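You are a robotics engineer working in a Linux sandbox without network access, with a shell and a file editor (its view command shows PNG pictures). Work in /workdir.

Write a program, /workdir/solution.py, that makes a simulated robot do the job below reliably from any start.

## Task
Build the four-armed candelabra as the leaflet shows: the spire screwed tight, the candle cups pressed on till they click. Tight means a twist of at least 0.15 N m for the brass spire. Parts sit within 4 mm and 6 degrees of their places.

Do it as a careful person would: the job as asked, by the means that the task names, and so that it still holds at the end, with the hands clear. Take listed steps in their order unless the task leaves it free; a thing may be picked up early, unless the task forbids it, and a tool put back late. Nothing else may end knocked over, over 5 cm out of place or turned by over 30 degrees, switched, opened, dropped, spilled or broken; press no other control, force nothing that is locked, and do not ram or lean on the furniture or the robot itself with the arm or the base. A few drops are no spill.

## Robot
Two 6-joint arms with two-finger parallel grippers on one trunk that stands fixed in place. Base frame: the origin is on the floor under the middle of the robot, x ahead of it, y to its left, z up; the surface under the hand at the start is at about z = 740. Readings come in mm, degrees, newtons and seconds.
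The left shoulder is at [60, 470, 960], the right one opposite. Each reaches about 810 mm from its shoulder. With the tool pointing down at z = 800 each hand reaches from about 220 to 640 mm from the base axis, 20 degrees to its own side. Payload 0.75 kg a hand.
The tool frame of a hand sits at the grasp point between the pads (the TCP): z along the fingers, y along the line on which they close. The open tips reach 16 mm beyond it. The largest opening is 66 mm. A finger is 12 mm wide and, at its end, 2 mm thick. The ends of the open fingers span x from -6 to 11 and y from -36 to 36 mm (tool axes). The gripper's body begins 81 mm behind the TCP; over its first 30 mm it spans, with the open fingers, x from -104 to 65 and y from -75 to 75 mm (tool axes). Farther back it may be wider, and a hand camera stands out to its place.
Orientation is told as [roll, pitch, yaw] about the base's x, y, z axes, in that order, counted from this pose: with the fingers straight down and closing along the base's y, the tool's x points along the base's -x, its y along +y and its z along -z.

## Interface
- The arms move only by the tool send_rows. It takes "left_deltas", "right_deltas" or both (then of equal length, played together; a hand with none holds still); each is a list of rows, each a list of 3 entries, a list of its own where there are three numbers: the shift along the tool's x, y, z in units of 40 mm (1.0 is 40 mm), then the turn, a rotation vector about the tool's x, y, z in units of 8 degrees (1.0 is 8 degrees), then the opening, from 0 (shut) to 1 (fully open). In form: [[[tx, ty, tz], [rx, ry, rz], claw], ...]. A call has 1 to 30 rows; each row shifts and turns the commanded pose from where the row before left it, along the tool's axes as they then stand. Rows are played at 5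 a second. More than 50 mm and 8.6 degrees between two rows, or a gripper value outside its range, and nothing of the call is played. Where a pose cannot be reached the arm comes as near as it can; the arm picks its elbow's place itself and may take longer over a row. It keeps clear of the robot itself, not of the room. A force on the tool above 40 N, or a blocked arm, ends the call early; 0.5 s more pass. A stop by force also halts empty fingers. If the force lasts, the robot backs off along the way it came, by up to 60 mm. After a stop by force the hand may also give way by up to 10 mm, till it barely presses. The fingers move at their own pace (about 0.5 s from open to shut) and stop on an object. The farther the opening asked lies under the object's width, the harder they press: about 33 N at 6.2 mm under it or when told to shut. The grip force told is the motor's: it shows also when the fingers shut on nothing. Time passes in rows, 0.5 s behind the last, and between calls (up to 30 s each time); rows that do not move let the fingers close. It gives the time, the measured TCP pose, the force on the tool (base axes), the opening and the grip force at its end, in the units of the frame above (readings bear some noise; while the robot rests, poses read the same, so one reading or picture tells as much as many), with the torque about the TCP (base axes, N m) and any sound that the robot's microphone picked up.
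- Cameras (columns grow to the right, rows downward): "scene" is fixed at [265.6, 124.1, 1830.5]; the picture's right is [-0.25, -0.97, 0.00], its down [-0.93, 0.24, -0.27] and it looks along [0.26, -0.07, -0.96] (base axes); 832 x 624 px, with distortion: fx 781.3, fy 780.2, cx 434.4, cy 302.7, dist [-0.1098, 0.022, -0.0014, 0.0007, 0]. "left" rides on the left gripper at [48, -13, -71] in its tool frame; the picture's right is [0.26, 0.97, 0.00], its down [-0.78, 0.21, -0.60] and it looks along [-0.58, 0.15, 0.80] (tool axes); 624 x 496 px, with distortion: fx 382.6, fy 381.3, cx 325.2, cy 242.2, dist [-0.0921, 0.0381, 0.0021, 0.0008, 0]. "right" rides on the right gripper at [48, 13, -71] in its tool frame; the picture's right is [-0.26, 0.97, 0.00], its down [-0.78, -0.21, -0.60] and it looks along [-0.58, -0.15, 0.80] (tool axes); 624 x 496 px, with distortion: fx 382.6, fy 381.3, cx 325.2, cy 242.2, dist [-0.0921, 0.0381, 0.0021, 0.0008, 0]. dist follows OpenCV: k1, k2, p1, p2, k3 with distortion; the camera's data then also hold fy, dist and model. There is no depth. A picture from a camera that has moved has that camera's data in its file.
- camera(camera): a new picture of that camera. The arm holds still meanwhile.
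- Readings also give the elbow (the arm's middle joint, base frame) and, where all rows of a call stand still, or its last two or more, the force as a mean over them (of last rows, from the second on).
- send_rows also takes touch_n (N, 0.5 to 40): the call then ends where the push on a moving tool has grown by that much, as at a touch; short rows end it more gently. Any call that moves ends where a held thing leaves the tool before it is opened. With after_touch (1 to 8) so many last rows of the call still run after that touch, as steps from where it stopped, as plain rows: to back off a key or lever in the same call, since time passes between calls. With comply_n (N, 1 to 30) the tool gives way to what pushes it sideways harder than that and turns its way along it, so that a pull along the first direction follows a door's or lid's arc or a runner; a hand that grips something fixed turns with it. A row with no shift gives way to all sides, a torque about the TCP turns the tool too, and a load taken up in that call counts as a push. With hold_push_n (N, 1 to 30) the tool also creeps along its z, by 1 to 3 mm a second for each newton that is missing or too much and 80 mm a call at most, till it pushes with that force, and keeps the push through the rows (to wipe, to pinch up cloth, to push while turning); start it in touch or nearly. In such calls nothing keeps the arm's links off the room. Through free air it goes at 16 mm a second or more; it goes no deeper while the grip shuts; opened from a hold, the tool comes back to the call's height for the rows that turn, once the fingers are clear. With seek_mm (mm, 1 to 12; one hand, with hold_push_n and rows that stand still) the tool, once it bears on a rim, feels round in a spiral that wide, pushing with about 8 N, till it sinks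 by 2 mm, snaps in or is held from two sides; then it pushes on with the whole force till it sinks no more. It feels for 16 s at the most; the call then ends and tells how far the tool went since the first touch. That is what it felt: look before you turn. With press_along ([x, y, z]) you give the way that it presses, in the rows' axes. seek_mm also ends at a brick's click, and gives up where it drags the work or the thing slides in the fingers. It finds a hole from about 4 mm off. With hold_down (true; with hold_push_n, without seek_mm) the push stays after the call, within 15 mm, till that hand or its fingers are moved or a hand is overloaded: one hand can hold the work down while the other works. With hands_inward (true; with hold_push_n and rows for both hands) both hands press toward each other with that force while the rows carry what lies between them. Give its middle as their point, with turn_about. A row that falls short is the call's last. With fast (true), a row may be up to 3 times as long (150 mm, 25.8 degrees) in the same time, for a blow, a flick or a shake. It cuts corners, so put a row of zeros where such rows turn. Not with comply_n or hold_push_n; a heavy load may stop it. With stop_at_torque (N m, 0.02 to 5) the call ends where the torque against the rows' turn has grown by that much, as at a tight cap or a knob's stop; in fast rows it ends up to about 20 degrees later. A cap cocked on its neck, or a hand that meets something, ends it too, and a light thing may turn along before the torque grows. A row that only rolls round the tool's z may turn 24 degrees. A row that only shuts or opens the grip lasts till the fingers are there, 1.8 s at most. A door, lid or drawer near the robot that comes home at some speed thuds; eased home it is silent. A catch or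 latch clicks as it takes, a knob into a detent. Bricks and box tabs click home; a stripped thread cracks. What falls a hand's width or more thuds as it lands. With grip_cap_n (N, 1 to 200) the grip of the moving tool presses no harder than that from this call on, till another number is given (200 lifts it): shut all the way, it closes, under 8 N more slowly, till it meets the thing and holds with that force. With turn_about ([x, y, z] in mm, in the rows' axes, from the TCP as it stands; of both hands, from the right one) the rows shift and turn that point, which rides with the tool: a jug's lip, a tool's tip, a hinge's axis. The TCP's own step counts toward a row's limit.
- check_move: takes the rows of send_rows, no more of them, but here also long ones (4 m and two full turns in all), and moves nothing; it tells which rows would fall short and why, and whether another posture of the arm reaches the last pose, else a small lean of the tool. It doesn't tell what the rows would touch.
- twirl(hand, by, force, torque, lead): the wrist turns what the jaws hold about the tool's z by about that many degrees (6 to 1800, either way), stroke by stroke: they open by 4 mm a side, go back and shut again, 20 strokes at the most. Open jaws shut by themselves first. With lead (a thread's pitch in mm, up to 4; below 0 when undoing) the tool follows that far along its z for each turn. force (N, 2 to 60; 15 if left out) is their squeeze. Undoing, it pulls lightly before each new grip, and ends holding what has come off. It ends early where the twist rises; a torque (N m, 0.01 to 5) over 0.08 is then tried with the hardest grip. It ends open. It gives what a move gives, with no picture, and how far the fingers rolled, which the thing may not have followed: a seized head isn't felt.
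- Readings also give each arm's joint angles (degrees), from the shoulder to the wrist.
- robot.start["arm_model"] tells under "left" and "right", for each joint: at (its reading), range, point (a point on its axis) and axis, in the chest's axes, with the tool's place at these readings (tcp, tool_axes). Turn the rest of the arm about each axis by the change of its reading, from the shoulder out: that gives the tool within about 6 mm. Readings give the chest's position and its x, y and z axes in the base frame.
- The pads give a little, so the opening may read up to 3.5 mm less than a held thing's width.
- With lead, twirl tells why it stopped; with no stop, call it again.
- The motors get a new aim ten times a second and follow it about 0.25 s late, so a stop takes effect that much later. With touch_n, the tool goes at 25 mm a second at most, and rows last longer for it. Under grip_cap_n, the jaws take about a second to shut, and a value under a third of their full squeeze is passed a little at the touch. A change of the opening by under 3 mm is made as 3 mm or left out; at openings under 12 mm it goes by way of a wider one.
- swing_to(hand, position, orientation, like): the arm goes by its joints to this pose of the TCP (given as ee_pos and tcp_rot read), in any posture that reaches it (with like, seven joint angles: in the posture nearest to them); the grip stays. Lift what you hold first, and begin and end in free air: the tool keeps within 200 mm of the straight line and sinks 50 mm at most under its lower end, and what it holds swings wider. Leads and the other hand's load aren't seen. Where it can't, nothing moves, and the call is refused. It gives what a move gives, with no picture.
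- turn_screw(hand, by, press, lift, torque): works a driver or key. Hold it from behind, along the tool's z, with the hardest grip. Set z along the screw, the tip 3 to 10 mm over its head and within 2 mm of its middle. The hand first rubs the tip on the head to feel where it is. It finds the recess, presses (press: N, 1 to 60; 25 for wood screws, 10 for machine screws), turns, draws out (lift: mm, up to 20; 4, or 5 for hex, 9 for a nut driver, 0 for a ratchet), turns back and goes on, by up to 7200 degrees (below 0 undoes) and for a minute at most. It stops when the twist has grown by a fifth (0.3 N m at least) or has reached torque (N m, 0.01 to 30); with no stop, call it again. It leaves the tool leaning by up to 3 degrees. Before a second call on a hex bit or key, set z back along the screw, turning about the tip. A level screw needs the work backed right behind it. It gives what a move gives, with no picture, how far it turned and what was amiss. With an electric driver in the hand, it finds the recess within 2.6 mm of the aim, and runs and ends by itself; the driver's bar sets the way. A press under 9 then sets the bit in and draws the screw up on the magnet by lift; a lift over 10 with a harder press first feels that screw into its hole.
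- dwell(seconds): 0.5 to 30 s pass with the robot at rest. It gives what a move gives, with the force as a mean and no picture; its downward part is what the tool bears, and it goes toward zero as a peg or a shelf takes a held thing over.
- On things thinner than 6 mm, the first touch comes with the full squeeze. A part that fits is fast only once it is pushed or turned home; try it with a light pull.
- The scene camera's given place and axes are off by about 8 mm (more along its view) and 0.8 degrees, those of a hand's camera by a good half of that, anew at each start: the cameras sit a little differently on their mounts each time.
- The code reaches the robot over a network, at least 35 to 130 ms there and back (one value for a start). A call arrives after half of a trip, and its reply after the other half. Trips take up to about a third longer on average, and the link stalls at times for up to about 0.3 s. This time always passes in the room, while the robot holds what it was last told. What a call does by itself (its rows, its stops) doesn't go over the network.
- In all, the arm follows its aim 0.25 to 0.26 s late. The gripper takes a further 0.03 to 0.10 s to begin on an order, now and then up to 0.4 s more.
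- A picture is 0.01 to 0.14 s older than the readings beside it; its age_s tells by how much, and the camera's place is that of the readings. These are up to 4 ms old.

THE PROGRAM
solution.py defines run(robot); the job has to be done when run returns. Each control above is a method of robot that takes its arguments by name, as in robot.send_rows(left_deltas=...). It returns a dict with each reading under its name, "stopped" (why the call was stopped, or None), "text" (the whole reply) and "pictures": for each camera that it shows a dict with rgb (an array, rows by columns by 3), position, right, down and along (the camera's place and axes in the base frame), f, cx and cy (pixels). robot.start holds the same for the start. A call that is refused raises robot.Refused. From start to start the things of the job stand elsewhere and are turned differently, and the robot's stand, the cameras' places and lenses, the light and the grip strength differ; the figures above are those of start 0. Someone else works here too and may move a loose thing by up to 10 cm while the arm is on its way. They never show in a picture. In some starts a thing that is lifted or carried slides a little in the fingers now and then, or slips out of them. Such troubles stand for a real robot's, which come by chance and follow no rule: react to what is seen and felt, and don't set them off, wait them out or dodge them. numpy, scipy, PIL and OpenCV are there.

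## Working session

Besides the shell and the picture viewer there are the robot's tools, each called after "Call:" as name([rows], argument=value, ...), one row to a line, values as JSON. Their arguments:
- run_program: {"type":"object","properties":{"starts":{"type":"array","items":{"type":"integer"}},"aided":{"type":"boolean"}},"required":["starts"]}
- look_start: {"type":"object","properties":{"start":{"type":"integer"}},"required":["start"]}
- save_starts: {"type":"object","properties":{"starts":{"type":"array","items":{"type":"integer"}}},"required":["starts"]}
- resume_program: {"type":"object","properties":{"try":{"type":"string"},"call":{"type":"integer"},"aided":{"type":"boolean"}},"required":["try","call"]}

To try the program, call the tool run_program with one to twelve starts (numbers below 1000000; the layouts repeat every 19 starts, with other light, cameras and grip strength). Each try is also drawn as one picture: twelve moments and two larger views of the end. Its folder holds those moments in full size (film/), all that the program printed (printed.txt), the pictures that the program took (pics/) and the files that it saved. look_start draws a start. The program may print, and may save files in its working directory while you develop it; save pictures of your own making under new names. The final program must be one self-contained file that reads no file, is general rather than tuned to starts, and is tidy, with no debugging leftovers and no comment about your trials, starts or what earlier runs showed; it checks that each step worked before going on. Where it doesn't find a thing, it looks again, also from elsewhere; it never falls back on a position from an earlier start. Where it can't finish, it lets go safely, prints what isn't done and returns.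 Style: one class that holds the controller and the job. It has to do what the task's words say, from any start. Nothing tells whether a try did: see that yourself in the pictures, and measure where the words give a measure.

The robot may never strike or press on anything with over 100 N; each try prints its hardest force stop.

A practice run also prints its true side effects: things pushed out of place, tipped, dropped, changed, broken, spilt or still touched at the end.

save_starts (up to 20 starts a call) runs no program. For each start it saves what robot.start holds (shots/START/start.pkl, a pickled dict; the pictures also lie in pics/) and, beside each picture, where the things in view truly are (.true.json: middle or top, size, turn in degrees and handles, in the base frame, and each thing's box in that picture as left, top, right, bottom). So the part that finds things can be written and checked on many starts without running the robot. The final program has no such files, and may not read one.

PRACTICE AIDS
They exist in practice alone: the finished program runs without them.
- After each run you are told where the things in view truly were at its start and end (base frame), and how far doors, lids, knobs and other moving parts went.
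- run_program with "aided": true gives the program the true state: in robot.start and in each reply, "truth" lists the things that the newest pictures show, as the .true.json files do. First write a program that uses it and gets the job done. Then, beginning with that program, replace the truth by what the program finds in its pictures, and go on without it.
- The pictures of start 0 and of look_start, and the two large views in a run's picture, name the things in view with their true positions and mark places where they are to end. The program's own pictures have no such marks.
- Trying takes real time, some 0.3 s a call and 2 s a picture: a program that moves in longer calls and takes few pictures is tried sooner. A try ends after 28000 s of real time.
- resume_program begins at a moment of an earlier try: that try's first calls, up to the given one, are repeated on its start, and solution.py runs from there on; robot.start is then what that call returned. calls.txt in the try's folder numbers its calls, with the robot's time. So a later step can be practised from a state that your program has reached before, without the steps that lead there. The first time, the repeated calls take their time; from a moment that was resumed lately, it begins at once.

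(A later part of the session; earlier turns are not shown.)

```bash
cd /workdir; cat src/n_plan.py
```

```text
    # ------------------------------------------------------------ planning

    def standing(self, *but):
        """The parts that are known to stand or lie somewhere."""
        but += tuple(arm.held for arm in self.arms.values())
        return [p for p in self.parts if p.sure and not any(p is b for b in but)]

    def room(self, *but):
        """The furniture and the parts as obstacles, the lost ones where they were last."""
        parts = self.standing(*but) + [p for p in self.parts if not p.sure]
        return self.furniture + [shape_obstacle(SHAPES[p.kind], p.pose) for p in parts]

    def other_arm(self, hand):
        """The other arm and what it holds, as obstacles."""
        other = OTHER[hand]
        arm, blocks = self.arms[other], arm_blocks(other, self.joints(other), self.gap(other))
        held = [shape_obstacle(SHAPES[arm.held.kind], self.tool(other) @ arm.grip)] if arm.held else []
        return [block_obstacle(*b) for b in blocks] + held

    def ease(self, hand, q):
        """How well the arm works in these postures: about 0 if well, and minus infinity if not at all."""
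        motors = q - self.arms[hand].errors[:6]
        margin = np.degrees(np.minimum(motors - JOINT_MIN, JOINT_MAX - motors))
        with np.errstate(invalid="ignore", over="ignore"):
            strain = np.sum([0, 0.5, 1, 0.5, 1, 0.5] * np.exp(-margin / [9, 4, 12, 9, 14, 9]), -1)
            return np.where(margin.min(-1) > 0, -strain, -np.inf)

    def options(self, hand, kind, poses, grips, rise, seat=False):
        """Rates taking or putting a part at each pose, in each of its like turns and with each grasp.

        Obstacles are left for check, which is only asked about the options that matter."""
        spins = symmetries(kind)
        poses = poses[:, None] @ spins
        score = np.full(poses.shape[:2] + grips.widths.shape, -np.inf, np.float16)
        for some in in_chunks(np.arange(len(poses)), 1 + 50000 // score[0].size):
            heights = ((invert(self.tray) @ poses[some])[:, :, None, 2:3] @ grips.tools)[..., 0, :]
            likely = (heights[..., 2] < 0.2) & (np.abs(heights[..., 1]) < 0.75) & (heights[..., 3] > 5)
            if seat and kind == "spire":
                likely &= (grips.tools[:, 2, 2] < -np.cos(rad(6))) & (grips.tools[:, 2, 3] < 24)
            likely[likely] = np.all(heights[likely] @ HAND_CORNERS.T > -GRAZE, -1)
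            pose, spin, grip = np.nonzero(likely)
            tools = poses[some[pose], spin] @ grips.tools[grip]
            score[some[pose], spin, grip] = self.ease(hand, inverse(hand, tools)) - (0.5 if seat else 1.5) * tools[:, 2, 1] ** 2
        return SimpleNamespace(hand=hand, poses=poses, spins=spins, grips=grips, rise=rise, seat=seat, score=score,
                               best=score.max(1).astype(np.float32), checked=set())

    def check(self, table, entry, room):
        """Lowers the score of one option by how tight its way in and out is."""
        hand, grips, (pose, spin, grip) = table.hand, table.grips, entry
        tool = table.poses[pose, spin] @ grips.tools[grip]
        up = shift(0, 0, np.linspace(0, table.rise, int(table.rise / 16) + 2)[1:]) @ tool
        q = inverse(hand, np.concatenate([tool @ shift(0, 0, -np.array([0, 8, 22, HOVER])), up]))
        ease, spare = self.ease(hand, q), np.inf
        if ease.min() == -np.inf or np.abs(np.diff(q[np.r_[3:-1:-1, 4:len(q)]], axis=0)).max() > 0.5:
            spare = -1
        for postures, gap in [(q[:1], grips.openings[grip]), (q[1:4], grips.openings[grip]), (q[4:], grips.widths[grip]),
                              (q[3:4], grips.openings[grip] if table.seat else OPEN)]:
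            spare = spare if spare < 0 else min(spare, spare_room(room, hand, postures, gap).min() + grips.leeways[grip])
        table.score[entry] -= np.exp(-spare / 3) + 0.5 * (ease[0] - ease.min()) if spare >= 0 else np.inf
        table.best[pose, grip] = table.score[pose, :, grip].max()
        table.checked.add(entry)

    def best_moves(self, takes, goals, rests, room, least):
        """The best chain of moves from a take, by way of rests, to a goal; None if none scores above the least.

        Each argument holds one table for each hand. Returns the chain's score and its first move."""
        merits = takes[0].grips.merits
        while True:
            holding, resting = [np.array([t.best.max(0) for t in goals])], []
            for _ in range(int(np.clip(-least / 6, 2, 4)) if rests else 0):
                at_rest = np.array([t.best for t in rests])
                resting.append(np.max(at_rest + (merits + holding[-1])[:, None], (0, 2)) - REGRASP)
                holding.append(np.maximum(holding[-1], np.max(at_rest + resting[-1][:, None], 1)))
            total = np.array([t.best[0] for t in takes]) + merits + holding[-1]
            if total.max() <= least:
                return None
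            hand, grip = np.unravel_index(total.argmax(), total.shape)
            chain = [(takes[hand], 0, grip)]
            for level in range(len(resting), 0, -1):
                if holding[level][hand, grip] > holding[level - 1][hand, grip]:
                    rest = np.argmax(at_rest[hand, :, grip] + resting[level - 1])
                    chain.append((rests[hand], rest, grip))
                    onward = at_rest[:, rest] + merits + holding[level - 1]
                    hand, grip = np.unravel_index(onward.argmax(), onward.shape)
                    chain.append((rests[hand], rest, grip))
            chain.append((goals[hand], goals[hand].best[:, grip].argmax(), grip))
            chain = [(table, (pose, table.score[pose, :, grip].argmax(), grip)) for table, pose, grip in chain]
            if all(entry in table.checked for table, entry in chain):
                (take, (_, spin, grip)), (put, (goal, put_spin, _)) = chain[:2]
                return SimpleNamespace(score=total.max(), hand=take.hand, grasp=take.spins[spin] @ take.grips.tools[grip],
                                       width=take.grips.widths[grip], opening=take.grips.openings[grip],
                                       firm=not take.grips.leeways[grip], end=put.poses[goal, put_spin],
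                                       goal=goal if len(chain) == 2 else None)
            for table, entry in chain:
                if entry not in table.checked:
                    self.check(table, entry, room)

    def rests(self, part, leans, away):
        """Poses with these leans in which a part can wait on free places of the table or the tray, so far from the site."""
        shape, spots = SHAPES[part.kind], lattice(np.arange(275, 560, 15.0), np.arange(-440, 441, 20.0), [TABLE])
        spots[:, 2] -= over_floor(self.tray, spots)
        others = [shape_obstacle(SHAPES[p.kind], p.pose) for p in self.standing(part)] + self.furniture[2:]
        spokes = np.vstack([turn(2, np.arange(12) * np.pi / 6)[:, :3, 0], [0, 0, 0]])
        free = distances(others, spots[:, None] + 0.8 * shape.reach * spokes + [0, 0, 8]).min(1) > 14
        free &= np.abs(over_floor(self.tray, spots[:, None] + (0.8 * shape.reach + 11) * spokes)).max(1) < FELT / 2
        centre = self.built[0].pose if self.built else self.site
        spots = spots[free & (norm(spots[:, :2] - centre[:2, 3]) > away + shape.reach)]
        spots = np.unique([spots[norm(spots[:, :2] - wish).argmin()] for wish in WAITING_PLACES], axis=0)
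        turns = [turn(2, yaw) @ turn(int(part.kind != "arm"), rad(lean)) @ shift(*-shape.middle)
                 for lean in leans for yaw in rad(np.arange(0, 360, 15) if lean else np.arange(0, 90, 15)[:1 + 2 * shape.folds])]
        poses = [rested(part.kind, shift(*spot) @ t, self.tray) for spot in spots for t in turns]
        if part.kind == "arm" and leans is RESTS["arm"]:
            room, body = self.room(part, self.rack), shape.cloud[::4, :3]
            upright = [self.rack.pose @ shift(0, y, 0) @ way for y in RACK_HOLES for way in QUARTERS[::2]]
            poses += [pose for pose in upright if distances(room, carry(pose, body)).min() > 6]
        return np.array(poses)

    def choice_of(self, part, found):
        """A table of grasps whose merits are shuffled as the part gives trouble, and lower for those like a futile one."""
        grips = grasp_table(found)
        grips.merits = grips.merits + 0.25 * min(part.failures, 4) * self.chance.normal(size=len(found))
        for grip in part.futile:
            grips.merits -= 1.5 * np.exp(-(2.5 * drift(part.kind, invert(grips.tools), grip) / SHAPES[part.kind].reach) ** 2)
        return grips

    def plan_take(self, part, room, rough=False):
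        """The best grasp of a part, whatever is to follow; None if there is none."""
        grips = self.choice_of(part, grasps(part.kind, rough))
        takes = [self.options(hand, part.kind, part.pose[None], grips, LIFT) for hand in HANDS]
        return self.best_moves(takes, takes, [], room, -30)

    def plan_move(self, part, goals, rise, least=-30, regrasp=True, rough=False):
        """The first move of the best way to bring a part, held or not, to one of the goals; None if there is no way.

        The goals are seats that it enters from the height rise, or without that places to set it down."""
        room, holder = self.room(part), next((arm for arm in self.arms.values() if arm.held is part), None)
        hold = [(invert(holder.grip), holder.width, holder.release, 0.0, 2.5)] if holder else []
        grips = self.choice_of(part, hold + grasps(part.kind, rough) * (regrasp or not holder))
        takes = [self.options(hand, part.kind, part.pose[None], grips, LIFT) for hand in HANDS]
        fits = [self.options(hand, part.kind, goals, grips, rise or LIFT, bool(rise)) for hand in HANDS]
        for take, put in zip(takes, fits) if holder else ():
            take.checked, take.best[:] = {(0, spin, 0) for spin in range(len(take.spins))}, -np.inf
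            take.best[0, 0] = 0 if holder is self.arms[take.hand] else -np.inf
            put.best[:, 0] += 0 if holder.firm or not rise else -np.inf
        move = self.best_moves(takes, fits, [], room, least)
        least = move.score if move else least
        if regrasp and least < -REGRASP and (holder or self.best_moves(takes, takes, [], room, -30)):
            poses = self.rests(part, RESTS[part.kind], 100)
            rests = [self.options(hand, part.kind, poses, grips, LIFT) for hand in HANDS]
            move = self.best_moves(takes, fits, rests, room, least) or move
        return move

    def plan_aside(self, part, rough=False):
        """The move that takes a part out of the way: to a pose in which it rests, or else as upright as can be."""
        for lean in (None, 25, 50, 70, 90, 110, 130, 150):
            poses = self.rests(part, [lean, -lean] if lean else RESTS[part.kind], 180)
            for height in (0, 15) if lean else (0,):
                move = self.plan_move(part, shift(0, 0, height) @ poses, None, regrasp=False, rough=rough)
                if move:
                    return SimpleNamespace(**vars(move), steady=not lean)
        return None

    def plan_drag(self, foot, site):
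        """The best grasp by which to slide the foot, which is too heavy to lift, to the site; None if there is none."""
        room, grips, end = self.room(foot), self.choice_of(foot, grasps("foot")), nearest_like("foot", site, foot.pose)
        way = np.array([nudged(foot.pose, share * step_between(foot.pose, end)) for share in np.linspace(0, 1, 6)])
        tables = [self.options(hand, "foot", way, grips, 10) for hand in HANDS]
        while True:
            total = np.array([table.score.mean(0) for table in tables]) + grips.merits
            hand, spin, grip = np.unravel_index(total.argmax(), total.shape)
            table = tables[hand]
            unchecked = [(pose, spin, grip) for pose in range(len(way)) if (pose, spin, grip) not in table.checked]
            if total.max() == -np.inf:
                return None
            if not unchecked:
                return SimpleNamespace(score=total.max(), hand=table.hand, grasp=table.spins[spin] @ grips.tools[grip],
                                       width=grips.widths[grip], opening=grips.openings[grip], firm=True)
            self.check(table, unchecked[0], room)

    def slides(self, part):
        """The shifts along the table that bring a part nearer to a shoulder: the gain, the hand and the shift."""
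        body = carry(part.pose, SHAPES[part.kind].cloud[::3, :3])
        middle = body.mean(0)
        for heading, length in lattice(rad(range(0, 360, 15)), [140, 80, 40]):
            slide = length * (self.tray @ turn(2, heading))[:3, 0]
            if middle[0] + slide[0] > 300 and distances(self.furniture, body + np.linspace(0, slide, 8)[:, None]).min() > -2.5:
                for hand in HANDS:
                    gain = norm(middle - shoulder(hand)) - norm(middle + slide - shoulder(hand))
                    if gain > 0.25 * length:
                        yield gain, hand, slide

    def can_sweep(self, hand, tool, slide, gap, part, rake=None):
        """Whether the hand can come down to this pose, shift against the part and rise again."""
        up, along = shift(0, 0, np.array([HOVER, 28, 12, 0])), shift(*np.linspace(0, slide, 16).T) @ tool
        q = inverse(hand, np.concatenate([up @ tool, along, up @ along[-1]]))
        return (self.ease(hand, q).min() > -np.inf and spare_room(self.room(rake), hand, q[:4], gap).min() > 3
                and spare_room(self.room(part, rake), hand, q[4:], gap).min() > 3)

    def plan_push(self, part):
        """The best stroke by which the fingertips push a part toward a shoulder: the hand, its first pose and its shift."""
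        body, room, strokes = carry(part.pose, SHAPES[part.kind].cloud[::3, :3]), self.room(), []
        behind, below, bearing, tilt, roll = lattice([7, 14, 24], [-3, 1, 5], *map(rad, (range(-90, 91, 15), range(0, 80, 10),
                                                                                         range(0, 360, 45)))).T
        middle, turns = body.mean(0), turn(2, bearing) @ turn(1, np.pi - tilt) @ turn(2, roll) @ shift(0, 0, -14)
        for gain, hand, slide in self.slides(part):
            way = unit(slide)
            tips = middle - np.outer(np.max((middle - body) @ way) + behind, way) - np.outer(below, UP)
            tools, slides = shift(*tips.T) @ turns, slide + np.outer(behind, way)
            ease = np.minimum(*(self.ease(hand, inverse(hand, t)) for t in (tools, shift(*slides.T) @ tools)))
            score = ease + gain / 25 + below / 6 - behind / 30 - 2 * np.abs(tools[:, :3, 1] @ way)
            strokes += [(score[i], hand, tools[i], slides[i]) for i in np.flatnonzero(score > -np.inf)]
        for _, hand, tool, slide in sorted(strokes, key=lambda stroke: -stroke[0]):
            free = distances(room, hand_points(tool, PUSHING_GAP, COARSE_PROBES)).min() > 3
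            if free and self.can_sweep(hand, tool, slide, PUSHING_GAP, part):
                return hand, tool, slide
        return None

    def rake_poses(self, part, hand, slide):
        """Poses of a scroll arm close behind a part, in which it takes the part along when it is shifted so."""
        body, rake = carry(part.pose, SHAPES[part.kind].inner), thinned(SHAPES["arm"].cloud[:, :3], 6)
        frame = facing(self.tray[:3, 2], slide, body.mean(0))
        floor, outline = -over_floor(self.tray, frame[:3, 3]), cKDTree(carry(invert(frame), body)[:, 1:])
        room, found = self.room(), []
        for _ in range(24):
            yaw, pitch, roll, back, aside = self.chance.uniform([0, 0, 0, 10, -20], [2 * np.pi] * 3 + [55, 20], (500, 5)).T
            poses = turn(2, yaw) @ turn(1, pitch) @ turn(0, roll)
            x, y, z = carry(poses, rake[carry(poses, rake)[..., 2].argmin(1), None])[:, 0].T
            poses = shift(-back - x, aside - y, floor + 4 - z) @ poses
            points = carry(poses, rake)
            hits = (outline.query(points[..., 1:], distance_upper_bound=4)[0] < 4) & (points[..., 0] < 0)
            overlap = np.minimum(*(np.where(hits, side * points[..., 1], -np.inf).max(1) for side in (1, -1)))
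            poses = frame @ poses[overlap > 6]
            swept = carry(poses, rake) + np.linspace(0, slide, 9)[:, None, None]
            found.append(poses[(distances(room, swept[0]).min(1) > 4.5) & (distances(self.furniture, swept).min((0, 2)) > 3.5)])
        poses = np.concatenate(found)
        return poses[np.argsort(norm(poses[:, :3, 3] - shoulder(hand)))[:400]]

    def plan_rake(self, part, rakes):
        """The move by which one of these scroll arms comes behind a part to sweep it toward a shoulder; None if there is none."""
        for _, hand, slide in sorted(self.slides(part), key=lambda s: norm(part.pose[:3, 3] + s[2] - shoulder(s[1]))):
            behind = self.rake_poses(part, hand, slide)
            for rake in rakes:
                poses = behind
                for _ in range(8):
                    move = len(poses) and self.plan_move(rake, poses, None, regrasp=False)
                    if not move:
                        break
                    if self.can_sweep(move.hand, move.end @ move.grasp, slide, move.width, part, rake):
                        return SimpleNamespace(**vars(move), rake=rake, slide=slide)
                    poses = np.delete(poses, move.goal, 0)
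        return None

    def route(self, hand, goal):
        """Postures by which the arm gets to the goal with room to spare."""
        arm, start, room = self.arms[hand], self.joints(hand), self.room() + self.other_arm(hand)
        load = carry(arm.grip, thinned(SHAPES[arm.held.kind].cloud[:, :3], 7)) if arm.held else None
        gap = self.gap(hand) if arm.held else arm.opening
        ends = forward(hand, np.array([start, goal]))
        spare_at_ends = spare_room(room, hand, np.array([start, goal]), gap, COARSE_PROBES, load)

        def passable(a, b, margin):
            count = int(np.abs(b - a) @ JOINT_LEVERS / 24) + 2
            q = np.linspace(a, b, count)
            tools = forward(hand, q)
            away = np.maximum(norm(tools[:, None, :3, 3] - ends[:, :3, 3]), 100 * norm(q[:, None] - [start, goal]))
            wanted = np.minimum(margin, (spare_at_ends - 1.5 + 0.2 * away).min(1))
            return all(np.all(spare_room(room, hand, q[k::4], gap, COARSE_PROBES, load) >= wanted[k::4]) for k in range(min(4, count)))

        raised = shift(0, 0, np.array([50, 110, 180, 250]))[:, None] @ ends
        across = [nudged(a, step_between(a, b) * share) for a, b in raised for share in (1 / 3, 2 / 3)]
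        tucked = np.array([start, goal]) + rad([[0, -15, 0, 0, 0, 0], [0, -35, 10, 0, 0, 0]])[:, None]
        vias = np.vstack([inverse(hand, np.concatenate([*raised, across, ends @ shift(0, 0, -70)])), *tucked, PARK])
        for margin, extra in ((16, 0), (12, 30), (5, 60)):
            scatter = np.linspace(start, goal, extra) + self.chance.normal(size=(extra, 6)) * rad([20, 20, 25, 30, 25, 30])
            nodes = np.vstack([vias, scatter])
            nodes = nodes[self.ease(hand, nodes) > -np.inf]
            nodes = np.vstack([start, goal, nodes[spare_room(room, hand, nodes, gap, COARSE_PROBES, load) > margin]])
            cost, clear = norm((nodes[:, None] - nodes) * JOINT_LEVERS) + 40, set()
            while True:
                before = sparse.csgraph.dijkstra(cost, indices=1, return_predecessors=True)[1]
                if before[0] < 0:
                    break
                path = [0]
                while path[-1] != 1:
                    path.append(before[path[-1]])
                for i, j in zip(path, path[1:]):
                    if (i, j) not in clear and not passable(nodes[i], nodes[j], margin):
                        cost[i, j] = cost[j, i] = 0
                        break
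                    clear.add((i, j))
                else:
                    return nodes[path[1:]]
        return None

    def viewpoints(self, hand, points, eyes, ranges=(170, 220, 290, 380), heights=(12, 28, 45, 62), avoid=()):
        """Postures, the best first, in which a hand's camera sees the points from another side than these eyes."""
        centre = points.mean(0)
        bearing, height, distance, roll = lattice(rad(np.arange(0, 360, 15)), rad(heights), ranges,
                                                  rad([0, -35, 35, -70, 70, -110, 110, 180])).T
        aimed = shift(*centre) @ turn(2, bearing) @ turn(0, -np.pi / 2 - height) @ turn(2, roll) @ shift(0, 0, -distance)
        cameras = aimed @ turn(0, rad(-9))
        q = inverse(hand, cameras @ invert(self.mount(hand)))
        score = 0.5 * self.ease(hand, q) - distance / 200 - 0.1 * np.nan_to_num(norm(q - self.joints(hand)))
        for eye in eyes:
            score -= 2.5 * np.abs(unit(aimed[:, :3, 2] * [2, 2, 1]) @ unit((centre - eye) * [2, 2, 1])) ** 3
        room, cover, rated = self.room() + self.other_arm(hand) + list(avoid), cover_of(self.standing()), []
        cover = cover[norm(cover - centre) < 260]
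        screens = arm_blocks(OTHER[hand], self.joints(OTHER[hand]), self.gap(OTHER[hand]))
        order = np.argsort(-score)[:np.sum(score > -np.inf)]
        for batch in (order[i:i + 20] for i in range(0, len(order), 20)):
            if len(rated) > 2 and score[batch[0]] < max(merit for merit, _ in rated):
                break
            for i in batch[spare_room(room, hand, q[batch], OPEN, COARSE_PROBES) > 14]:
                view = copy(self.sample_views[hand])
                view.pose, view.blocks = cameras[i], screens + hand_blocks(forward(hand, q[i]), OPEN)[:2]
                facing_eye = points + 6 * unit(cameras[i, :3, 3] - points)
                rated.append((score[i] - 4 * (1 - in_sight(view, facing_eye, cover).mean()), i))
        return [q[i] for _, i in sorted(rated, reverse=True)[:5]]
```

```bash
cd /workdir; cat src/o_job.py
```

```text
    # ------------------------------------------------------------ going and looking

    def moved(self, hand, stopped):
        """Makes sure that a move has ended freely, with the load still in the hand."""
        arm = self.arms[hand]
        if arm.held and self.gap(hand) < 0.6 * arm.width - 2:
            part, arm.held, arm.load = arm.held, None, 0.0
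            part.pose = rested(part.kind, self.tool(hand) @ arm.grip, self.tray)
            self.forget(part)
            if self.gap(hand) > 2:
                self.back_off(hand)
            raise RuntimeError(f"the {part.kind} has slipped out")
        if stopped:
            self.doubt = EVERYTHING
            raise RuntimeError(f"the {hand} arm was stopped: {stopped}")

    def forget(self, part, doubt=SOMETHING):
        """Notes that a part has to be looked for, and with it whatever sat on it."""
        part.sure, part.failures, self.doubt = False, part.failures + 1, max(self.doubt, doubt)
        if part is self.pending:
            self.pending, self.built = None, self.built[:-1]
            for rider in self.built[1:]:
                rider.sure = any(norm(seat[:2, 3] - rider.pose[:2, 3]) < 15 for seat in self.seats(rider.kind))
            self.built = [p for p in self.built if p.sure]

    def lose(self, part, how):
        self.forget(part)
        raise RuntimeError(f"the {part.kind} {how}")

    def go(self, hand, goal):
        """Takes the arm to a posture if there is a free way; tells whether there was."""
        path = self.route(hand, goal) if np.isfinite(goal).all() else None
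        if path is not None:
            self.moved(hand, self.sweep(hand, path))
        return path is not None

    def park(self, hand):
        return np.abs(self.joints(hand) - PARK).max() < 0.1 or self.go(hand, PARK)

    def travel(self, hand, tool):
        """Takes the tool to a pose, with the other arm out of the way."""
        self.park(OTHER[hand])
        if not self.go(hand, inverse(hand, tool)):
            raise RuntimeError(f"the {hand} arm has no free way")

    def look(self, hand, points, eyes=(), **wishes):
        """A view of the points from another side than from these eyes; an empty list if none can be had."""
        for q in self.viewpoints(hand, points, eyes, **wishes):
            if self.go(hand, q):
                return [self.snap(hand)]
        return []

    def eye(self, hand, tool):
        return (tool @ self.mount(hand))[:3, 3]

    def survey(self):
        """Pictures of the whole table from all cameras."""
        views = []
        for hand in HANDS:
            self.park(OTHER[hand])
            for q in SURVEY[spare_room(self.room(), hand, SURVEY, OPEN, COARSE_PROBES) > 14]:
                views += [self.snap(hand)] if self.go(hand, q) else []
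            self.park(hand)
        return [self.snap("scene")] + views

    def look_around(self, place):
        """Pictures of a place on the table from all sides that can be reached."""
        views, points = [], place + lattice([-40, 0, 40], [-40, 0, 40], [10])
        for hand in HANDS:
            self.park(OTHER[hand])
            for _ in range(3):
                views += self.look(hand, points, [v.pose[:3, 3] for v in views], ranges=(270, 340), heights=(35, 50, 65, 80))
            self.park(hand)
        return [self.snap("scene")] + views

    # ------------------------------------------------------------ knowing where things are

    def missing(self):
        return {kind: count - sum(p.kind == kind and p.sure for p in self.parts) for kind, count in COUNT.items()}

    def metal(self, views, low=TABLE_LOW, high=TABLE_HIGH):
        """The volume of metal that the views show, without the leaflet's print."""
        volume = metal_volume(views, low, high)
        cells = np.argwhere(volume)
        x, y, z = carry(invert(self.leaflet), low + cells * CELL).T
        volume[tuple(cells[(x > 0.57 * z - 4) & (np.abs(y) < 230) | (over_floor(self.tray, low + cells * CELL) < -1)].T)] = 0
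        return volume

    def search_seats(self, views):
        """Looks whether a lost part of the kind that is due has ended on its seat, or hangs askew on the seat's mouth."""
        for part in [p for p in self.parts if not p.sure and p.hand and p.kind in SEATS and p.kind == self.due()]:
            slide, cover, ways = SEATS[part.kind][2], cover_of(self.standing()), turn(2, np.arange(6) * np.pi / 3)
            guesses = [*shift(0, 0, np.arange(PROUD.get(part.kind, 0), slide, 8)),
                       *shift(0, 0, slide - 3) @ ways @ turn(0, rad(32)) @ invert(ways)]
            for seat in [] if self.pending else self.open_seats(part.kind):
                seen = max((judge(part.kind, seat @ guess, views, cover, self.tray, (5, 3, 2)) for guess in guesses),
                           key=lambda p: p.merit)
                if seen.merit > SEAT_MERIT + 0.02 * part.failures and norm(seen.pose[:2, 3] - seat[:2, 3]) < 7:
                    part.pose, part.sure = seen.pose, True
                    self.await_check(part, invert(self.built[0].pose) @ nearest_like(part.kind, seat, seen.pose))
                    break

    def search(self, views, least=LEAST_MERIT, low=TABLE_LOW, high=TABLE_HIGH):
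        """Looks for the parts whose places are not known. Returns the place of most of the metal that is left over."""
        self.search_seats(views)
        volume, known = self.metal(views, low, high), self.standing()
        for found in find_parts(views, self.missing(), volume, low, known, self.tray, least):
            missed = [p for p in self.parts if p.kind == found.kind and not p.sure]
            if missed:
                part = min(missed, key=lambda p: norm(p.pose[:3, 3] - found.pose[:3, 3]))
                part.pose, part.sure = found.pose, True
            else:
                self.parts.append(SimpleNamespace(kind=found.kind, pose=found.pose, sure=True, failures=0, hand=None,
                                                  fast=found.kind not in PROUD, takes=[], futile=[]))
        rest = ndimage.uniform_filter(np.abs(volume).sum(2), 15)
        return np.r_[low[:2] + CELL * np.array(np.unravel_index(rest.argmax(), rest.shape)), TABLE]

    def search_near(self, place, least):
        reach = np.array([140, 140, 200])
        self.search(self.look_around(place), least, np.maximum(TABLE_LOW, place - reach), np.minimum(TABLE_HIGH, place + reach))

    def search_all(self, views):
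        """Searches the whole table, and looks more closely wherever metal is left over while a part is missing."""
        for least in (0.7, 0.62, LEAST_MERIT):
            place = self.search(views, least)
            if not any(self.missing().values()):
                break
            views += self.look_around(place)
        else:
            self.search(views)

    def place_tray(self, views):
        self.tray = find_tray(views)
        self.furniture, self.rack.pose = furniture(self.tray, self.leaflet), self.tray @ RACK_PLACE

    def take_stock(self):
        """Finds lost parts near where they were; failing that, checks everything against new views of the table."""
        for part in [p for p in self.parts if not p.sure] * (self.doubt == SOMETHING):
            seats = self.open_seats(part.kind) if part.kind in SEATS else []
            mouths = [s[:3, 3] + SEATS[part.kind][2] * UP for s in seats if norm(s[:2, 3] - part.pose[:2, 3]) < 40]
            for place in [np.r_[part.pose[:2, 3], TABLE]] + mouths:
                if not part.sure:
                    self.search_near(place, 0.75)
        if self.doubt == EVERYTHING or not all(p.sure for p in self.parts):
            views = self.survey()
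            self.place_tray(views)
            if self.built:
                self.find_work(views)
            for part in self.loose():
                seen = judge(part.kind, part.pose, views, cover_of(self.standing(part)), self.tray, (5, 3, 2))
                part.pose, part.sure = seen.pose, seen.merit > 0.7
            self.search_all(views)
        self.parts, self.doubt = [p for p in self.parts if p.sure], NOTHING

    def refit(self, part, views):
        """Fits a loose part to new views; returns by how many mm it was off. It counts as lost if they don't show it."""
        cover, before = cover_of(self.standing(part)), part.pose
        fits = [judge(part.kind, before, views, cover, self.tray, spans, 220) for spans in ((3, 2, 1.5), (9, 7, 5, 3, 2, 1.5))]
        best = max(fits, key=lambda p: p.merit)
        best = max([best] + [judge(part.kind, pose, views, cover, self.tray, (3, 2, 1.5), 220) for pose in look_alikes(best)[1:]],
                   key=lambda p: p.merit * (1.03 if p is best else 1))
        if min(best.merit, judge(part.kind, best.pose, views[-1:], cover, self.tray, (1.5,), 400).merit) < LEAST_MERIT / 2:
            self.lose(part, "is not where it was")
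        part.pose = nearest_like(part.kind, best.pose, before)
        return drift(part.kind, part.pose, before)

    def follow_work(self, views, parts, others=()):
        """Fits upright parts that hang together to new views; returns the views as the fit has placed their cameras."""
        shape, pose = joint_shape(parts), facing(self.tray[:3, 2], parts[0].pose[:3, 0], parts[0].pose[:3, 3])
        guesses = [(0, 0.02, (3, 2, 2), 1.1), (0, 0.02, (9, 6, 3, 2), 1.0)]
        guesses += [(yaw, 0.1, (6, 4, 3, 2), 0.92) for yaw in rad([-20, -10, 10]) if any(p.kind == "hub" for p in parts)]
        fits = [(fit([belief(shape, pose @ turn(2, yaw), (4, 4, 1.5, 0.004, 0.004, spin), pose), *map(copy, others)], views, spans,
                     cover_of([]), [0.2] + [1.5] * (len(views) - 1), 400), credit) for yaw, spin, spans, credit in guesses]
        work, _ = max(fits, key=lambda pair: pair[0].support * pair[1])
        if work.support < LEAST_SUPPORT:
            self.doubt = EVERYTHING
            raise RuntimeError(f"the {parts[0].kind} is not where it was")
        move_together(parts, work.pose)
        return work.views

    def find_work(self, views):
        """Finds the candelabra in views of the whole table, wherever it has been moved."""
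        foot, shape = self.built[0].pose, joint_shape(self.built)
        places = [p[:2, 3] - foot[:2, 3] for p in propose("foot", self.metal(views), TABLE_LOW, 1)]
        guesses = [foot] + [shift(*place, 0) @ foot @ turn(2, yaw) for place in places for yaw in rad(np.arange(0, 360, 15))]
        fits = [fit([belief(shape, pose, (6, 6, 1.5, 0.004, 0.004, 0.1), pose)], best_views(views, shape, pose, 6), (10, 6, 3, 2),
                    cover_of([])) for pose in guesses]
        move_together(self.built, max(fits, key=lambda b: b.support * (1.25 if b is fits[0] else 1)).pose)

    def held_belief(self, hand, slip=np.zeros(6)):
        """Where the held part is; it can slide along the pads and turn, most easily about the line on which they close."""
        arm, pads = self.arms[hand], shift(PAD_MIDDLE, 0, 8)
        pivot = self.tool(hand) @ pads
        return belief(SHAPES[arm.held.kind], pivot @ nudged(np.eye(4), slip) @ invert(pads) @ arm.grip, GRIP_SPREAD, pivot)

    def regard(self, hand, views):
        """Finds how the held part sits in the fingers, where it may have slid or swung; returns by how many mm."""
        arm, cover, before = self.arms[hand], cover_of(self.standing()), self.arms[hand].grip
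        slips = [np.zeros(6), *self.chance.normal(size=(20, 6)) * GRIP_SPREAD * ([2.5, 1, 2.5, 1, 3.5, 1] if arm.firm else [3, 3, 3, 7, 4, 7])]
        fits = [fit([self.held_belief(hand, slip)], views, (7, 5, 3, 2, 1.5), cover, [0.2] + [1.5] * (len(views) - 1)) for slip in slips]
        best = max(fits, key=lambda b: b.support * min(1, b.count / (fits[0].count + 1)) * (1.25 if b is fits[0] else 1))
        arm.held.pose, arm.grip = best.pose, invert(self.tool(hand)) @ best.pose
        return drift(arm.held.kind, arm.grip, before)

    def inspect(self, hand):
        """Looks how the held part sits, from the side too if it seems to have moved far; returns by how many mm."""
        arm, views = self.arms[hand], [self.snap(hand)]
        before, slip = arm.grip, self.regard(hand, views)
        if slip > 6:
            views += self.look(OTHER[hand], carry(arm.held.pose, SHAPES[arm.held.kind].inner), [views[0].pose[:3, 3]])
            arm.grip = before
            slip = self.regard(hand, views)
            self.park(OTHER[hand])
        return slip

    def check_slip(self, hand, slip):
        if slip > 6:
            raise RuntimeError(f"the {self.arms[hand].held.kind} has shifted in the fingers")

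    # ------------------------------------------------------------ taking and setting down

    def grip(self, hand, opening):
        arm = self.arms[hand]
        arm.opening = opening
        return self.play(hand, self.rows_to(hand, [arm.command] * 4))

    def take(self, part, move, plan):
        """Looks at a part, planning anew if it lies otherwise than thought, and grips it. Returns the hand."""
        views, shape = [], SHAPES[part.kind]
        for _ in range(4):
            hand, hover = move.hand, part.pose @ move.grasp @ shift(0, 0, -HOVER)
            self.park(OTHER[hand])
            views = views or self.look(hand, carry(part.pose, shape.inner), [self.eye(hand, hover)])
            self.travel(hand, hover)
            views.append(self.snap(hand))
            if self.refit(part, views) < 2.5:
                break
            move = plan()
            if not move:
                raise RuntimeError(f"the {part.kind} cannot be taken as it lies")
        else:
            self.lose(part, "does not lie still")
        self.close_on(part, move)
        part.takes.append((part.pose, invert(move.grasp)))
        return hand

    def close_on(self, part, move):
        """Moves in on a part from just before it, and grips it as planned."""
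        hand, arm, tool = move.hand, self.arms[move.hand], part.pose @ move.grasp
        arm.grip, arm.firm, arm.opening, arm.release = invert(move.grasp), move.firm, move.opening, move.opening
        self.moved(hand, self.glide(hand, tool @ shift(0, 0, -24)))
        self.settle(hand, tool @ shift(0, 0, -24), 1.5, 1)
        self.moved(hand, self.glide(hand, tool, 6, free=False))
        self.grip(hand, 0)
        if not (0.7 if arm.firm else 0.5) * move.width - 1 < self.gap(hand) < move.width + 3.5:
            self.grip(hand, arm.release)
            self.glide(hand, tool @ shift(0, 0, -HOVER))
            self.lose(part, "was missed by the fingers")
        arm.held, arm.load, arm.width, part.hand = part, MASS[part.kind], min(move.width, self.gap(hand) + 3), hand

    def draw(self, hand, way, pace):
        """Draws the held part along this way. Where it jams, it is put back and let go."""
        part, start = self.arms[hand].held, self.tool(hand)
        self.moved(hand, self.glide(hand, shift(*way) @ start, pace, free=False))
        if (self.tool(hand) - start)[:3, 3] @ unit(way) < norm(way) - 14:
            self.moved(hand, self.glide(hand, start, free=False))
< truncated lines 267-509 >
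...  arm, friction, snug, firm = self.arms[hand], [], False, 0
        height, spire = np.clip(self.height_over(hand, goal)[2], 0, THREAD), arm.held
        spire.pose, arm.held, arm.load = goal @ shift(0, 0, height), None, 0.0
        try:
            self.park(OTHER[hand])
            for stroke in range(24):
                start, twists = SIDE[hand] * arm.q[5], []
                for step in range(1, 5) if snug else ():
                    self.roll(hand, start + rad(3.5) * step)
                    twists.append(self.twist(hand) - np.mean(friction))
                snug = np.mean(twists[1:]) > TIGHT / 2 if snug else bool(self.roll(hand, STROKE, 11, stop_at_torque=0.12))
                firm += bool(twists) and np.sort(twists)[-2] > TIGHT + 0.02
                height = max(0, height - (SIDE[hand] * arm.q[5] - start) / (2 * np.pi) * PITCH)
                self.relax(hand)
                self.grip(hand, SPIRE_OPENING)
                if firm == 3:
                    break
                self.moved(hand, self.roll(hand, rad(7) * (stroke % 3) - STROKE))
                friction.append(-self.twist(hand))
                self.anchor(hand)
                spire.pose = self.seats("spire")[0] @ shift(0, 0, height)
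                self.follow_work([self.snap(hand)], self.built)
                tool = nearest_like("spire", spire.pose @ shift(0, 0, 19.5 - height) @ turn(0, np.pi), self.tool(hand))
                self.settle(hand, tool @ shift(-2 * snug, 0, 0), 0.7)
                self.relax(hand)
                self.grip(hand, 0)
                if self.gap(hand) < 14:
                    break
        finally:
            spire.fast = firm > 0
            self.grip(hand, SPIRE_OPENING)
            self.glide(hand, self.tool(hand) @ shift(0, 0, -HOVER - 12), 7, free=False)

    def await_check(self, part, seat):
        """Counts a part as built in at this pose on the foot, till a look tells whether it is home."""
        self.pending, part.seat, part.tries = part, seat, 0
        self.built.append(part)

    def release(self, hand, goal):
        return self.screw(hand, goal) if self.arms[hand].held.kind == "spire" else self.let_go(hand)

    def install(self, hand, goal, slide):
        seat = invert(self.built[0].pose) @ goal
        goal = self.put_on(hand, goal, slide, self.built)
        self.await_check(self.arms[hand].held, seat)
        self.release(hand, goal)

    def measure_seat(self, part, views):
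        """Fits the part that was put on last. Returns how far over its seat it is, which is infinite if it isn't there."""
        shape, hosts, spread = SHAPES[part.kind], self.built[:-1], (1.5, 1.5, 4, 0.04, 0.04, 0.04)
        views = self.follow_work(views, hosts, [belief(shape, part.pose, spread)])
        home = hosts[0].pose @ part.seat
        guesses = [part.pose, home, facing(home[:3, 2], part.pose[:3, 0], home[:3, 3])]
        seen = max((fit([belief(shape, pose, spread)], views, (6, 4, 3, 2), cover_of(hosts), budget=300) for pose in guesses),
                   key=lambda b: b.support)
        there = seen.support > LEAST_SUPPORT and filled(shape, seen.pose, seen.views, cover_of(hosts), PAINT[part.kind]) > 0.5
        part.pose = seen.pose
        return abs((invert(home) @ seen.pose)[2, 3]) if there else np.inf

    def rework(self, part, goal):
        """Takes hold of a part on its seat again, by the grasp that is best there, and drives it home."""
        move = self.plan_move(part, goal[None], 10, regrasp=False)
        if move:
            self.travel(move.hand, part.pose @ move.grasp @ shift(0, 0, -HOVER))
            self.close_on(part, move)
            try:
                self.drive_home(move.hand, nearest_like(part.kind, goal, part.pose), SEATS[part.kind][2])
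            finally:
                if self.arms[move.hand].held:
                    self.release(move.hand, goal)

    def secure(self, part):
        """Sees whether the part that was put on last is home and fast. If not, takes hold of it again to make it so."""
        hand, points = part.hand, carry(part.pose, SHAPES[part.kind].inner)
        away = norm(points - self.tool(hand)[:3, 3]).min() > 2 * HOVER
        views = (away and self.look(hand, points) or [self.snap(hand)]) + [self.snap(OTHER[hand])]
        off, allowed = self.measure_seat(part, views), 4.0 if part.kind == "spire" else 2.5
        if off > allowed:
            views += self.look(OTHER[hand], points, [v.pose[:3, 3] for v in views], heights=(8, 20, 35))
            off = self.measure_seat(part, views)
        clicked, goal = part.kind == "cup" and part.fast, self.built[0].pose @ part.seat
        if off == np.inf and not clicked:
            self.lose(part, "has not stayed on its seat")
        part.fast |= part.kind == "cup" and part.tries > 0 and off < allowed
        if not (clicked or part.fast and off < allowed or part.tries == 3):
            part.tries += 1
            return self.rework(part, goal)
        self.faults += [f"the {part.kind} sits {off:.0f} mm off its seat"] * int(off > 4 and not clicked)
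        seat = nearest_like(part.kind, min(self.seats(part.kind), key=lambda s: norm(s[:3, 3] - goal[:3, 3])), part.pose)
        spin = step_between(seat, part.pose)[3:] * dict(arm=[1, 1, 1], hub=[0, 0, 1]).get(part.kind, 0)
        part.pose, self.pending = nudged(seat, np.r_[0, 0, 0, spin]), None

    # ------------------------------------------------------------ the steps

    def loose(self, *kinds):
        """The parts, of these kinds or of any, that are yet to be built in and whose places are known."""
        return [p for p in self.standing(self.rack, *self.built) if p.sure and p.kind in (kinds or COUNT)]

    def seats(self, kind):
        host, seats, _ = SEATS[kind]
        return [p.pose @ seat for p in self.built if p.kind == host for seat in seats]

    def open_seats(self, kind):
        """The seats that wait for a part of this kind, the farthest from the side where such parts lie first."""
        seats = [s for s in self.seats(kind) if all(p.kind != kind or norm(p.pose[:2, 3] - s[:2, 3]) > 15 for p in self.built)]
        return sorted(seats, key=lambda seat: -remoteness(kind, seat))

    def covered(self, part):
        """Whether another part lies on this one."""
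        others = [shape_obstacle(SHAPES[p.kind], p.pose) for p in self.loose() if p is not part]
        rising = carry(shift(0, 0, np.arange(8, LIFT, 3)) @ part.pose, SHAPES[part.kind].cloud[:, :3])
        return np.sum(distances(others, rising).min(0) < 1) > 12

    def dislodge(self, part):
        """Takes up a part by whatever grasp there is, or brings it into better reach; tells whether there was a way to."""
        def plan():
            ways = [rough for rough in (False, True) if self.plan_take(part, self.room(part), rough)]
            return next(filter(None, (self.plan_aside(part, rough) for rough in ways)), None)

        move, far, awkward = plan(), is_far(part), not self.plan_take(part, self.furniture)
        if awkward and (not move or far and part.failures % 3 < 2) and self.push_nearer(part):
            return True
        if awkward and far and (not move or part.failures > 2) and self.rake_nearer(part):
            return True
        part.failures += 1
        if move:
            self.lift(self.take(part, move, plan))
        return bool(move)

    def free_up(self, parts):
        """Dislodges one of these parts, or else a neighbour."""
        def apart(a, b):
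            return distance_to_shape(SHAPES[a.kind], a.pose, carry(b.pose, SHAPES[b.kind].cloud[:, :3])).min()

        near = [p for p in self.loose(*SEATS) if any(p is not q and apart(p, q) < FAR for q in parts)]
        movable = [p for p in parts if p.kind != "foot"] + near
        if not any(self.dislodge(p) for p in sorted(movable, key=lambda p: 2 * self.covered(p) + p.failures // 3)):
            self.doubt, self.patience = EVERYTHING, self.patience - PATIENCE // 4
            raise RuntimeError(f"no {parts[0].kind} can be taken")

    def clear_site(self):
        """Takes up a part that lies by the foot, before more is built over it; tells whether it did."""
        def apart(part):
            return norm(carry(part.pose, SHAPES[part.kind].inner)[:, :2] - self.built[0].pose[:2, 3]).min()

        return any(self.dislodge(p) for p in self.loose() if p.failures < 6 and apart(p) < UNDER_ARMS)

    def gather(self):
        """Brings a cup or pan that no grasp reaches nearer, while there is still a scroll arm to rake with; tells whether it did."""
        stranded = [p for p in self.loose("pan", "cup") if self.due() == "arm" and is_far(p) and p.failures < 3
                    and not any(self.plan_take(p, self.furniture, rough) for rough in (False, True))]
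        return any(self.push_nearer(part) or self.rake_nearer(part) for part in stranded)

    def stand_foot(self):
        """Clears a way for the foot, which is too heavy to lift, and slides it to the site."""
        foot = self.loose("foot")[0]
        way, blockers = np.linspace(foot.pose[:2, 3], self.site[:2, 3], 12), []
        for part in self.loose(*SEATS):
            apart = norm(carry(part.pose, SHAPES[part.kind].cloud[:, :3])[:, None, :2] - way).min(0)
            blockers += [part] * int(part.failures < 3 and (apart[-1] < 105 or apart.min() < min(68, apart[0] - 3)))
        move = None if blockers else self.plan_drag(foot, self.site)
        if not move:
            return self.free_up(blockers or [foot])
        hand = self.take(foot, move, lambda: self.plan_drag(foot, self.site))
        arm = self.arms[hand]
        goal = nearest_like("foot", self.site, foot.pose) @ invert(arm.grip)
        try:
            self.moved(hand, self.glide(hand, goal, 6, free=False))
            behind = step_between(self.tool(hand), goal) * [1, 1, 0, 0, 0, 0]
            self.moved(hand, self.glide(hand, nudged(goal, np.clip(behind, -30, 30)), 6, free=False))
        finally:
            if arm.held:
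                self.let_go(hand)
        views = [self.snap(hand)]
        views += self.look(OTHER[hand], carry(foot.pose, SHAPES["foot"].inner), [views[0].pose[:3, 3]], ranges=(250, 300))
        seen = fit([belief(SHAPES["foot"], foot.pose, (8, 8, 5, 0.1, 0.1, 0.02), foot.pose)], views, (14, 9, 5, 3, 2),
                   cover_of(self.standing(foot)), [0.2] + [1.5] * (len(views) - 1), 400)
        if seen.support < LEAST_SUPPORT:
            self.lose(foot, "is not where it was left")
        foot.pose, foot.failures = seen.pose, foot.failures + 1
        off = step_between(nearest_like("foot", self.site, foot.pose), foot.pose)
        if norm(off[3:5]) < rad(3) and (norm(off[:2]) < 18 and abs(off[5]) < rad(15) or foot.failures > 3):
            foot.pose = facing(self.site[:3, 2], foot.pose[:3, 0], foot.pose[:3, 3])
            self.built.append(foot)

    def fetch(self, kind, rise):
        """Takes up a part of this kind for the next seat: one that is easy to bring there, and harder to bring elsewhere."""
        parts, seats = [p for p in self.loose(kind) if not self.covered(p)], self.open_seats(kind)
        for least, seat in product((-12, -26), seats):
            best, move, part = -np.inf, None, None
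            for regrasp in (False, True):
                for candidate in parts:
                    bonus = remoteness(kind, candidate.pose) / 70
                    better = self.plan_move(candidate, seat[None], rise, max(best - bonus, least), regrasp)
                    best, move, part = (better.score + bonus, better, candidate) if better else (best, move, part)
            if move:
                return self.lift(self.take(part, move, lambda: self.plan_move(part, seat[None], rise)))
        return self.free_up(self.loose(kind))

    def deliver(self, hand, slide):
        """Brings the held part to a seat, or to a place where it can be taken better."""
        part = self.arms[hand].held
        for seat in self.open_seats(part.kind):
            move = self.plan_move(part, seat[None], slide + 12)
            if move:
                return self.set_down(hand, move.end) if move.goal is None else self.install(hand, move.end, slide)
        return self.put_aside(hand)

    def advance(self):
        """Does the next thing that brings the job nearer to its end."""
        hand, kind = next((hand for hand in HANDS if self.arms[hand].held), None), self.due()
        if self.site is None:
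            self.get_ready()
        elif hand and (self.doubt or self.arms[hand].held.kind != kind):
            self.put_aside(hand)
        elif hand:
            self.deliver(hand, SEATS[kind][2])
        elif self.doubt:
            self.take_stock()
        elif self.pending:
            self.secure(self.pending)
        elif not self.loose(kind):
            self.doubt, self.patience = EVERYTHING, self.patience - PATIENCE // 3
        elif kind == "foot":
            self.stand_foot()
        elif not (self.clear_site() or self.gather()):
            self.fetch(kind, SEATS[kind][2] + 12)

    def get_ready(self):
        """Calibrates the robot and finds the tray, the leaflet and the parts."""
        for hand in HANDS:
            self.moved(hand, self.sweep(hand, [PARK]))
        views = self.survey()
        self.leaflet, self.rack = find_leaflet(self.calibrate(views)), SimpleNamespace(kind="rack", sure=True)
        self.place_tray(views)
        place = (self.tray @ shift(-TRAY_HALF[0] - 88, 10 - self.tray[1, 3], 0))[:3, 3]
        self.parts, self.site = [self.rack], facing(self.tray[:3, 2], np.array([1.0, 0, 0]), place)
        self.search_all(views)

    def to_do(self):
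        """How many parts of each kind are yet to be built in, in the leaflet's order."""
        left = {kind: count - sum(p.kind == kind and p is not self.pending for p in self.built) for kind, count in COUNT.items()}
        return {kind: count for kind, count in left.items() if count}

    def due(self):
        return next(iter(self.to_do()), None)

    def attempt(self, step, *arguments):
        """Runs one step, and tells what went wrong in it."""
        try:
            step(*arguments)
        except Exception as trouble:
            print(f"Setback: {trouble}")

    def build(self):
        """Does the whole job, and tells what is left undone if it cannot."""
        while self.due() and self.patience > 0:
            before = self.to_do()
            self.attempt(self.advance)
            self.patience = self.patience - 1 if self.to_do() == before else PATIENCE
        for hand in HANDS:
            for _ in range(3):
                self.attempt(self.put_aside if self.arms[hand].held else self.park, hand)
        self.faults += [f"{count} x {kind} not built in" for kind, count in self.to_do().items()]
        self.faults += [f"the {p.kind} is not fast" for p in self.built if not p.fast]
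        print("Not done: " + "; ".join(self.faults) if self.faults else "The candelabra is built.")
```

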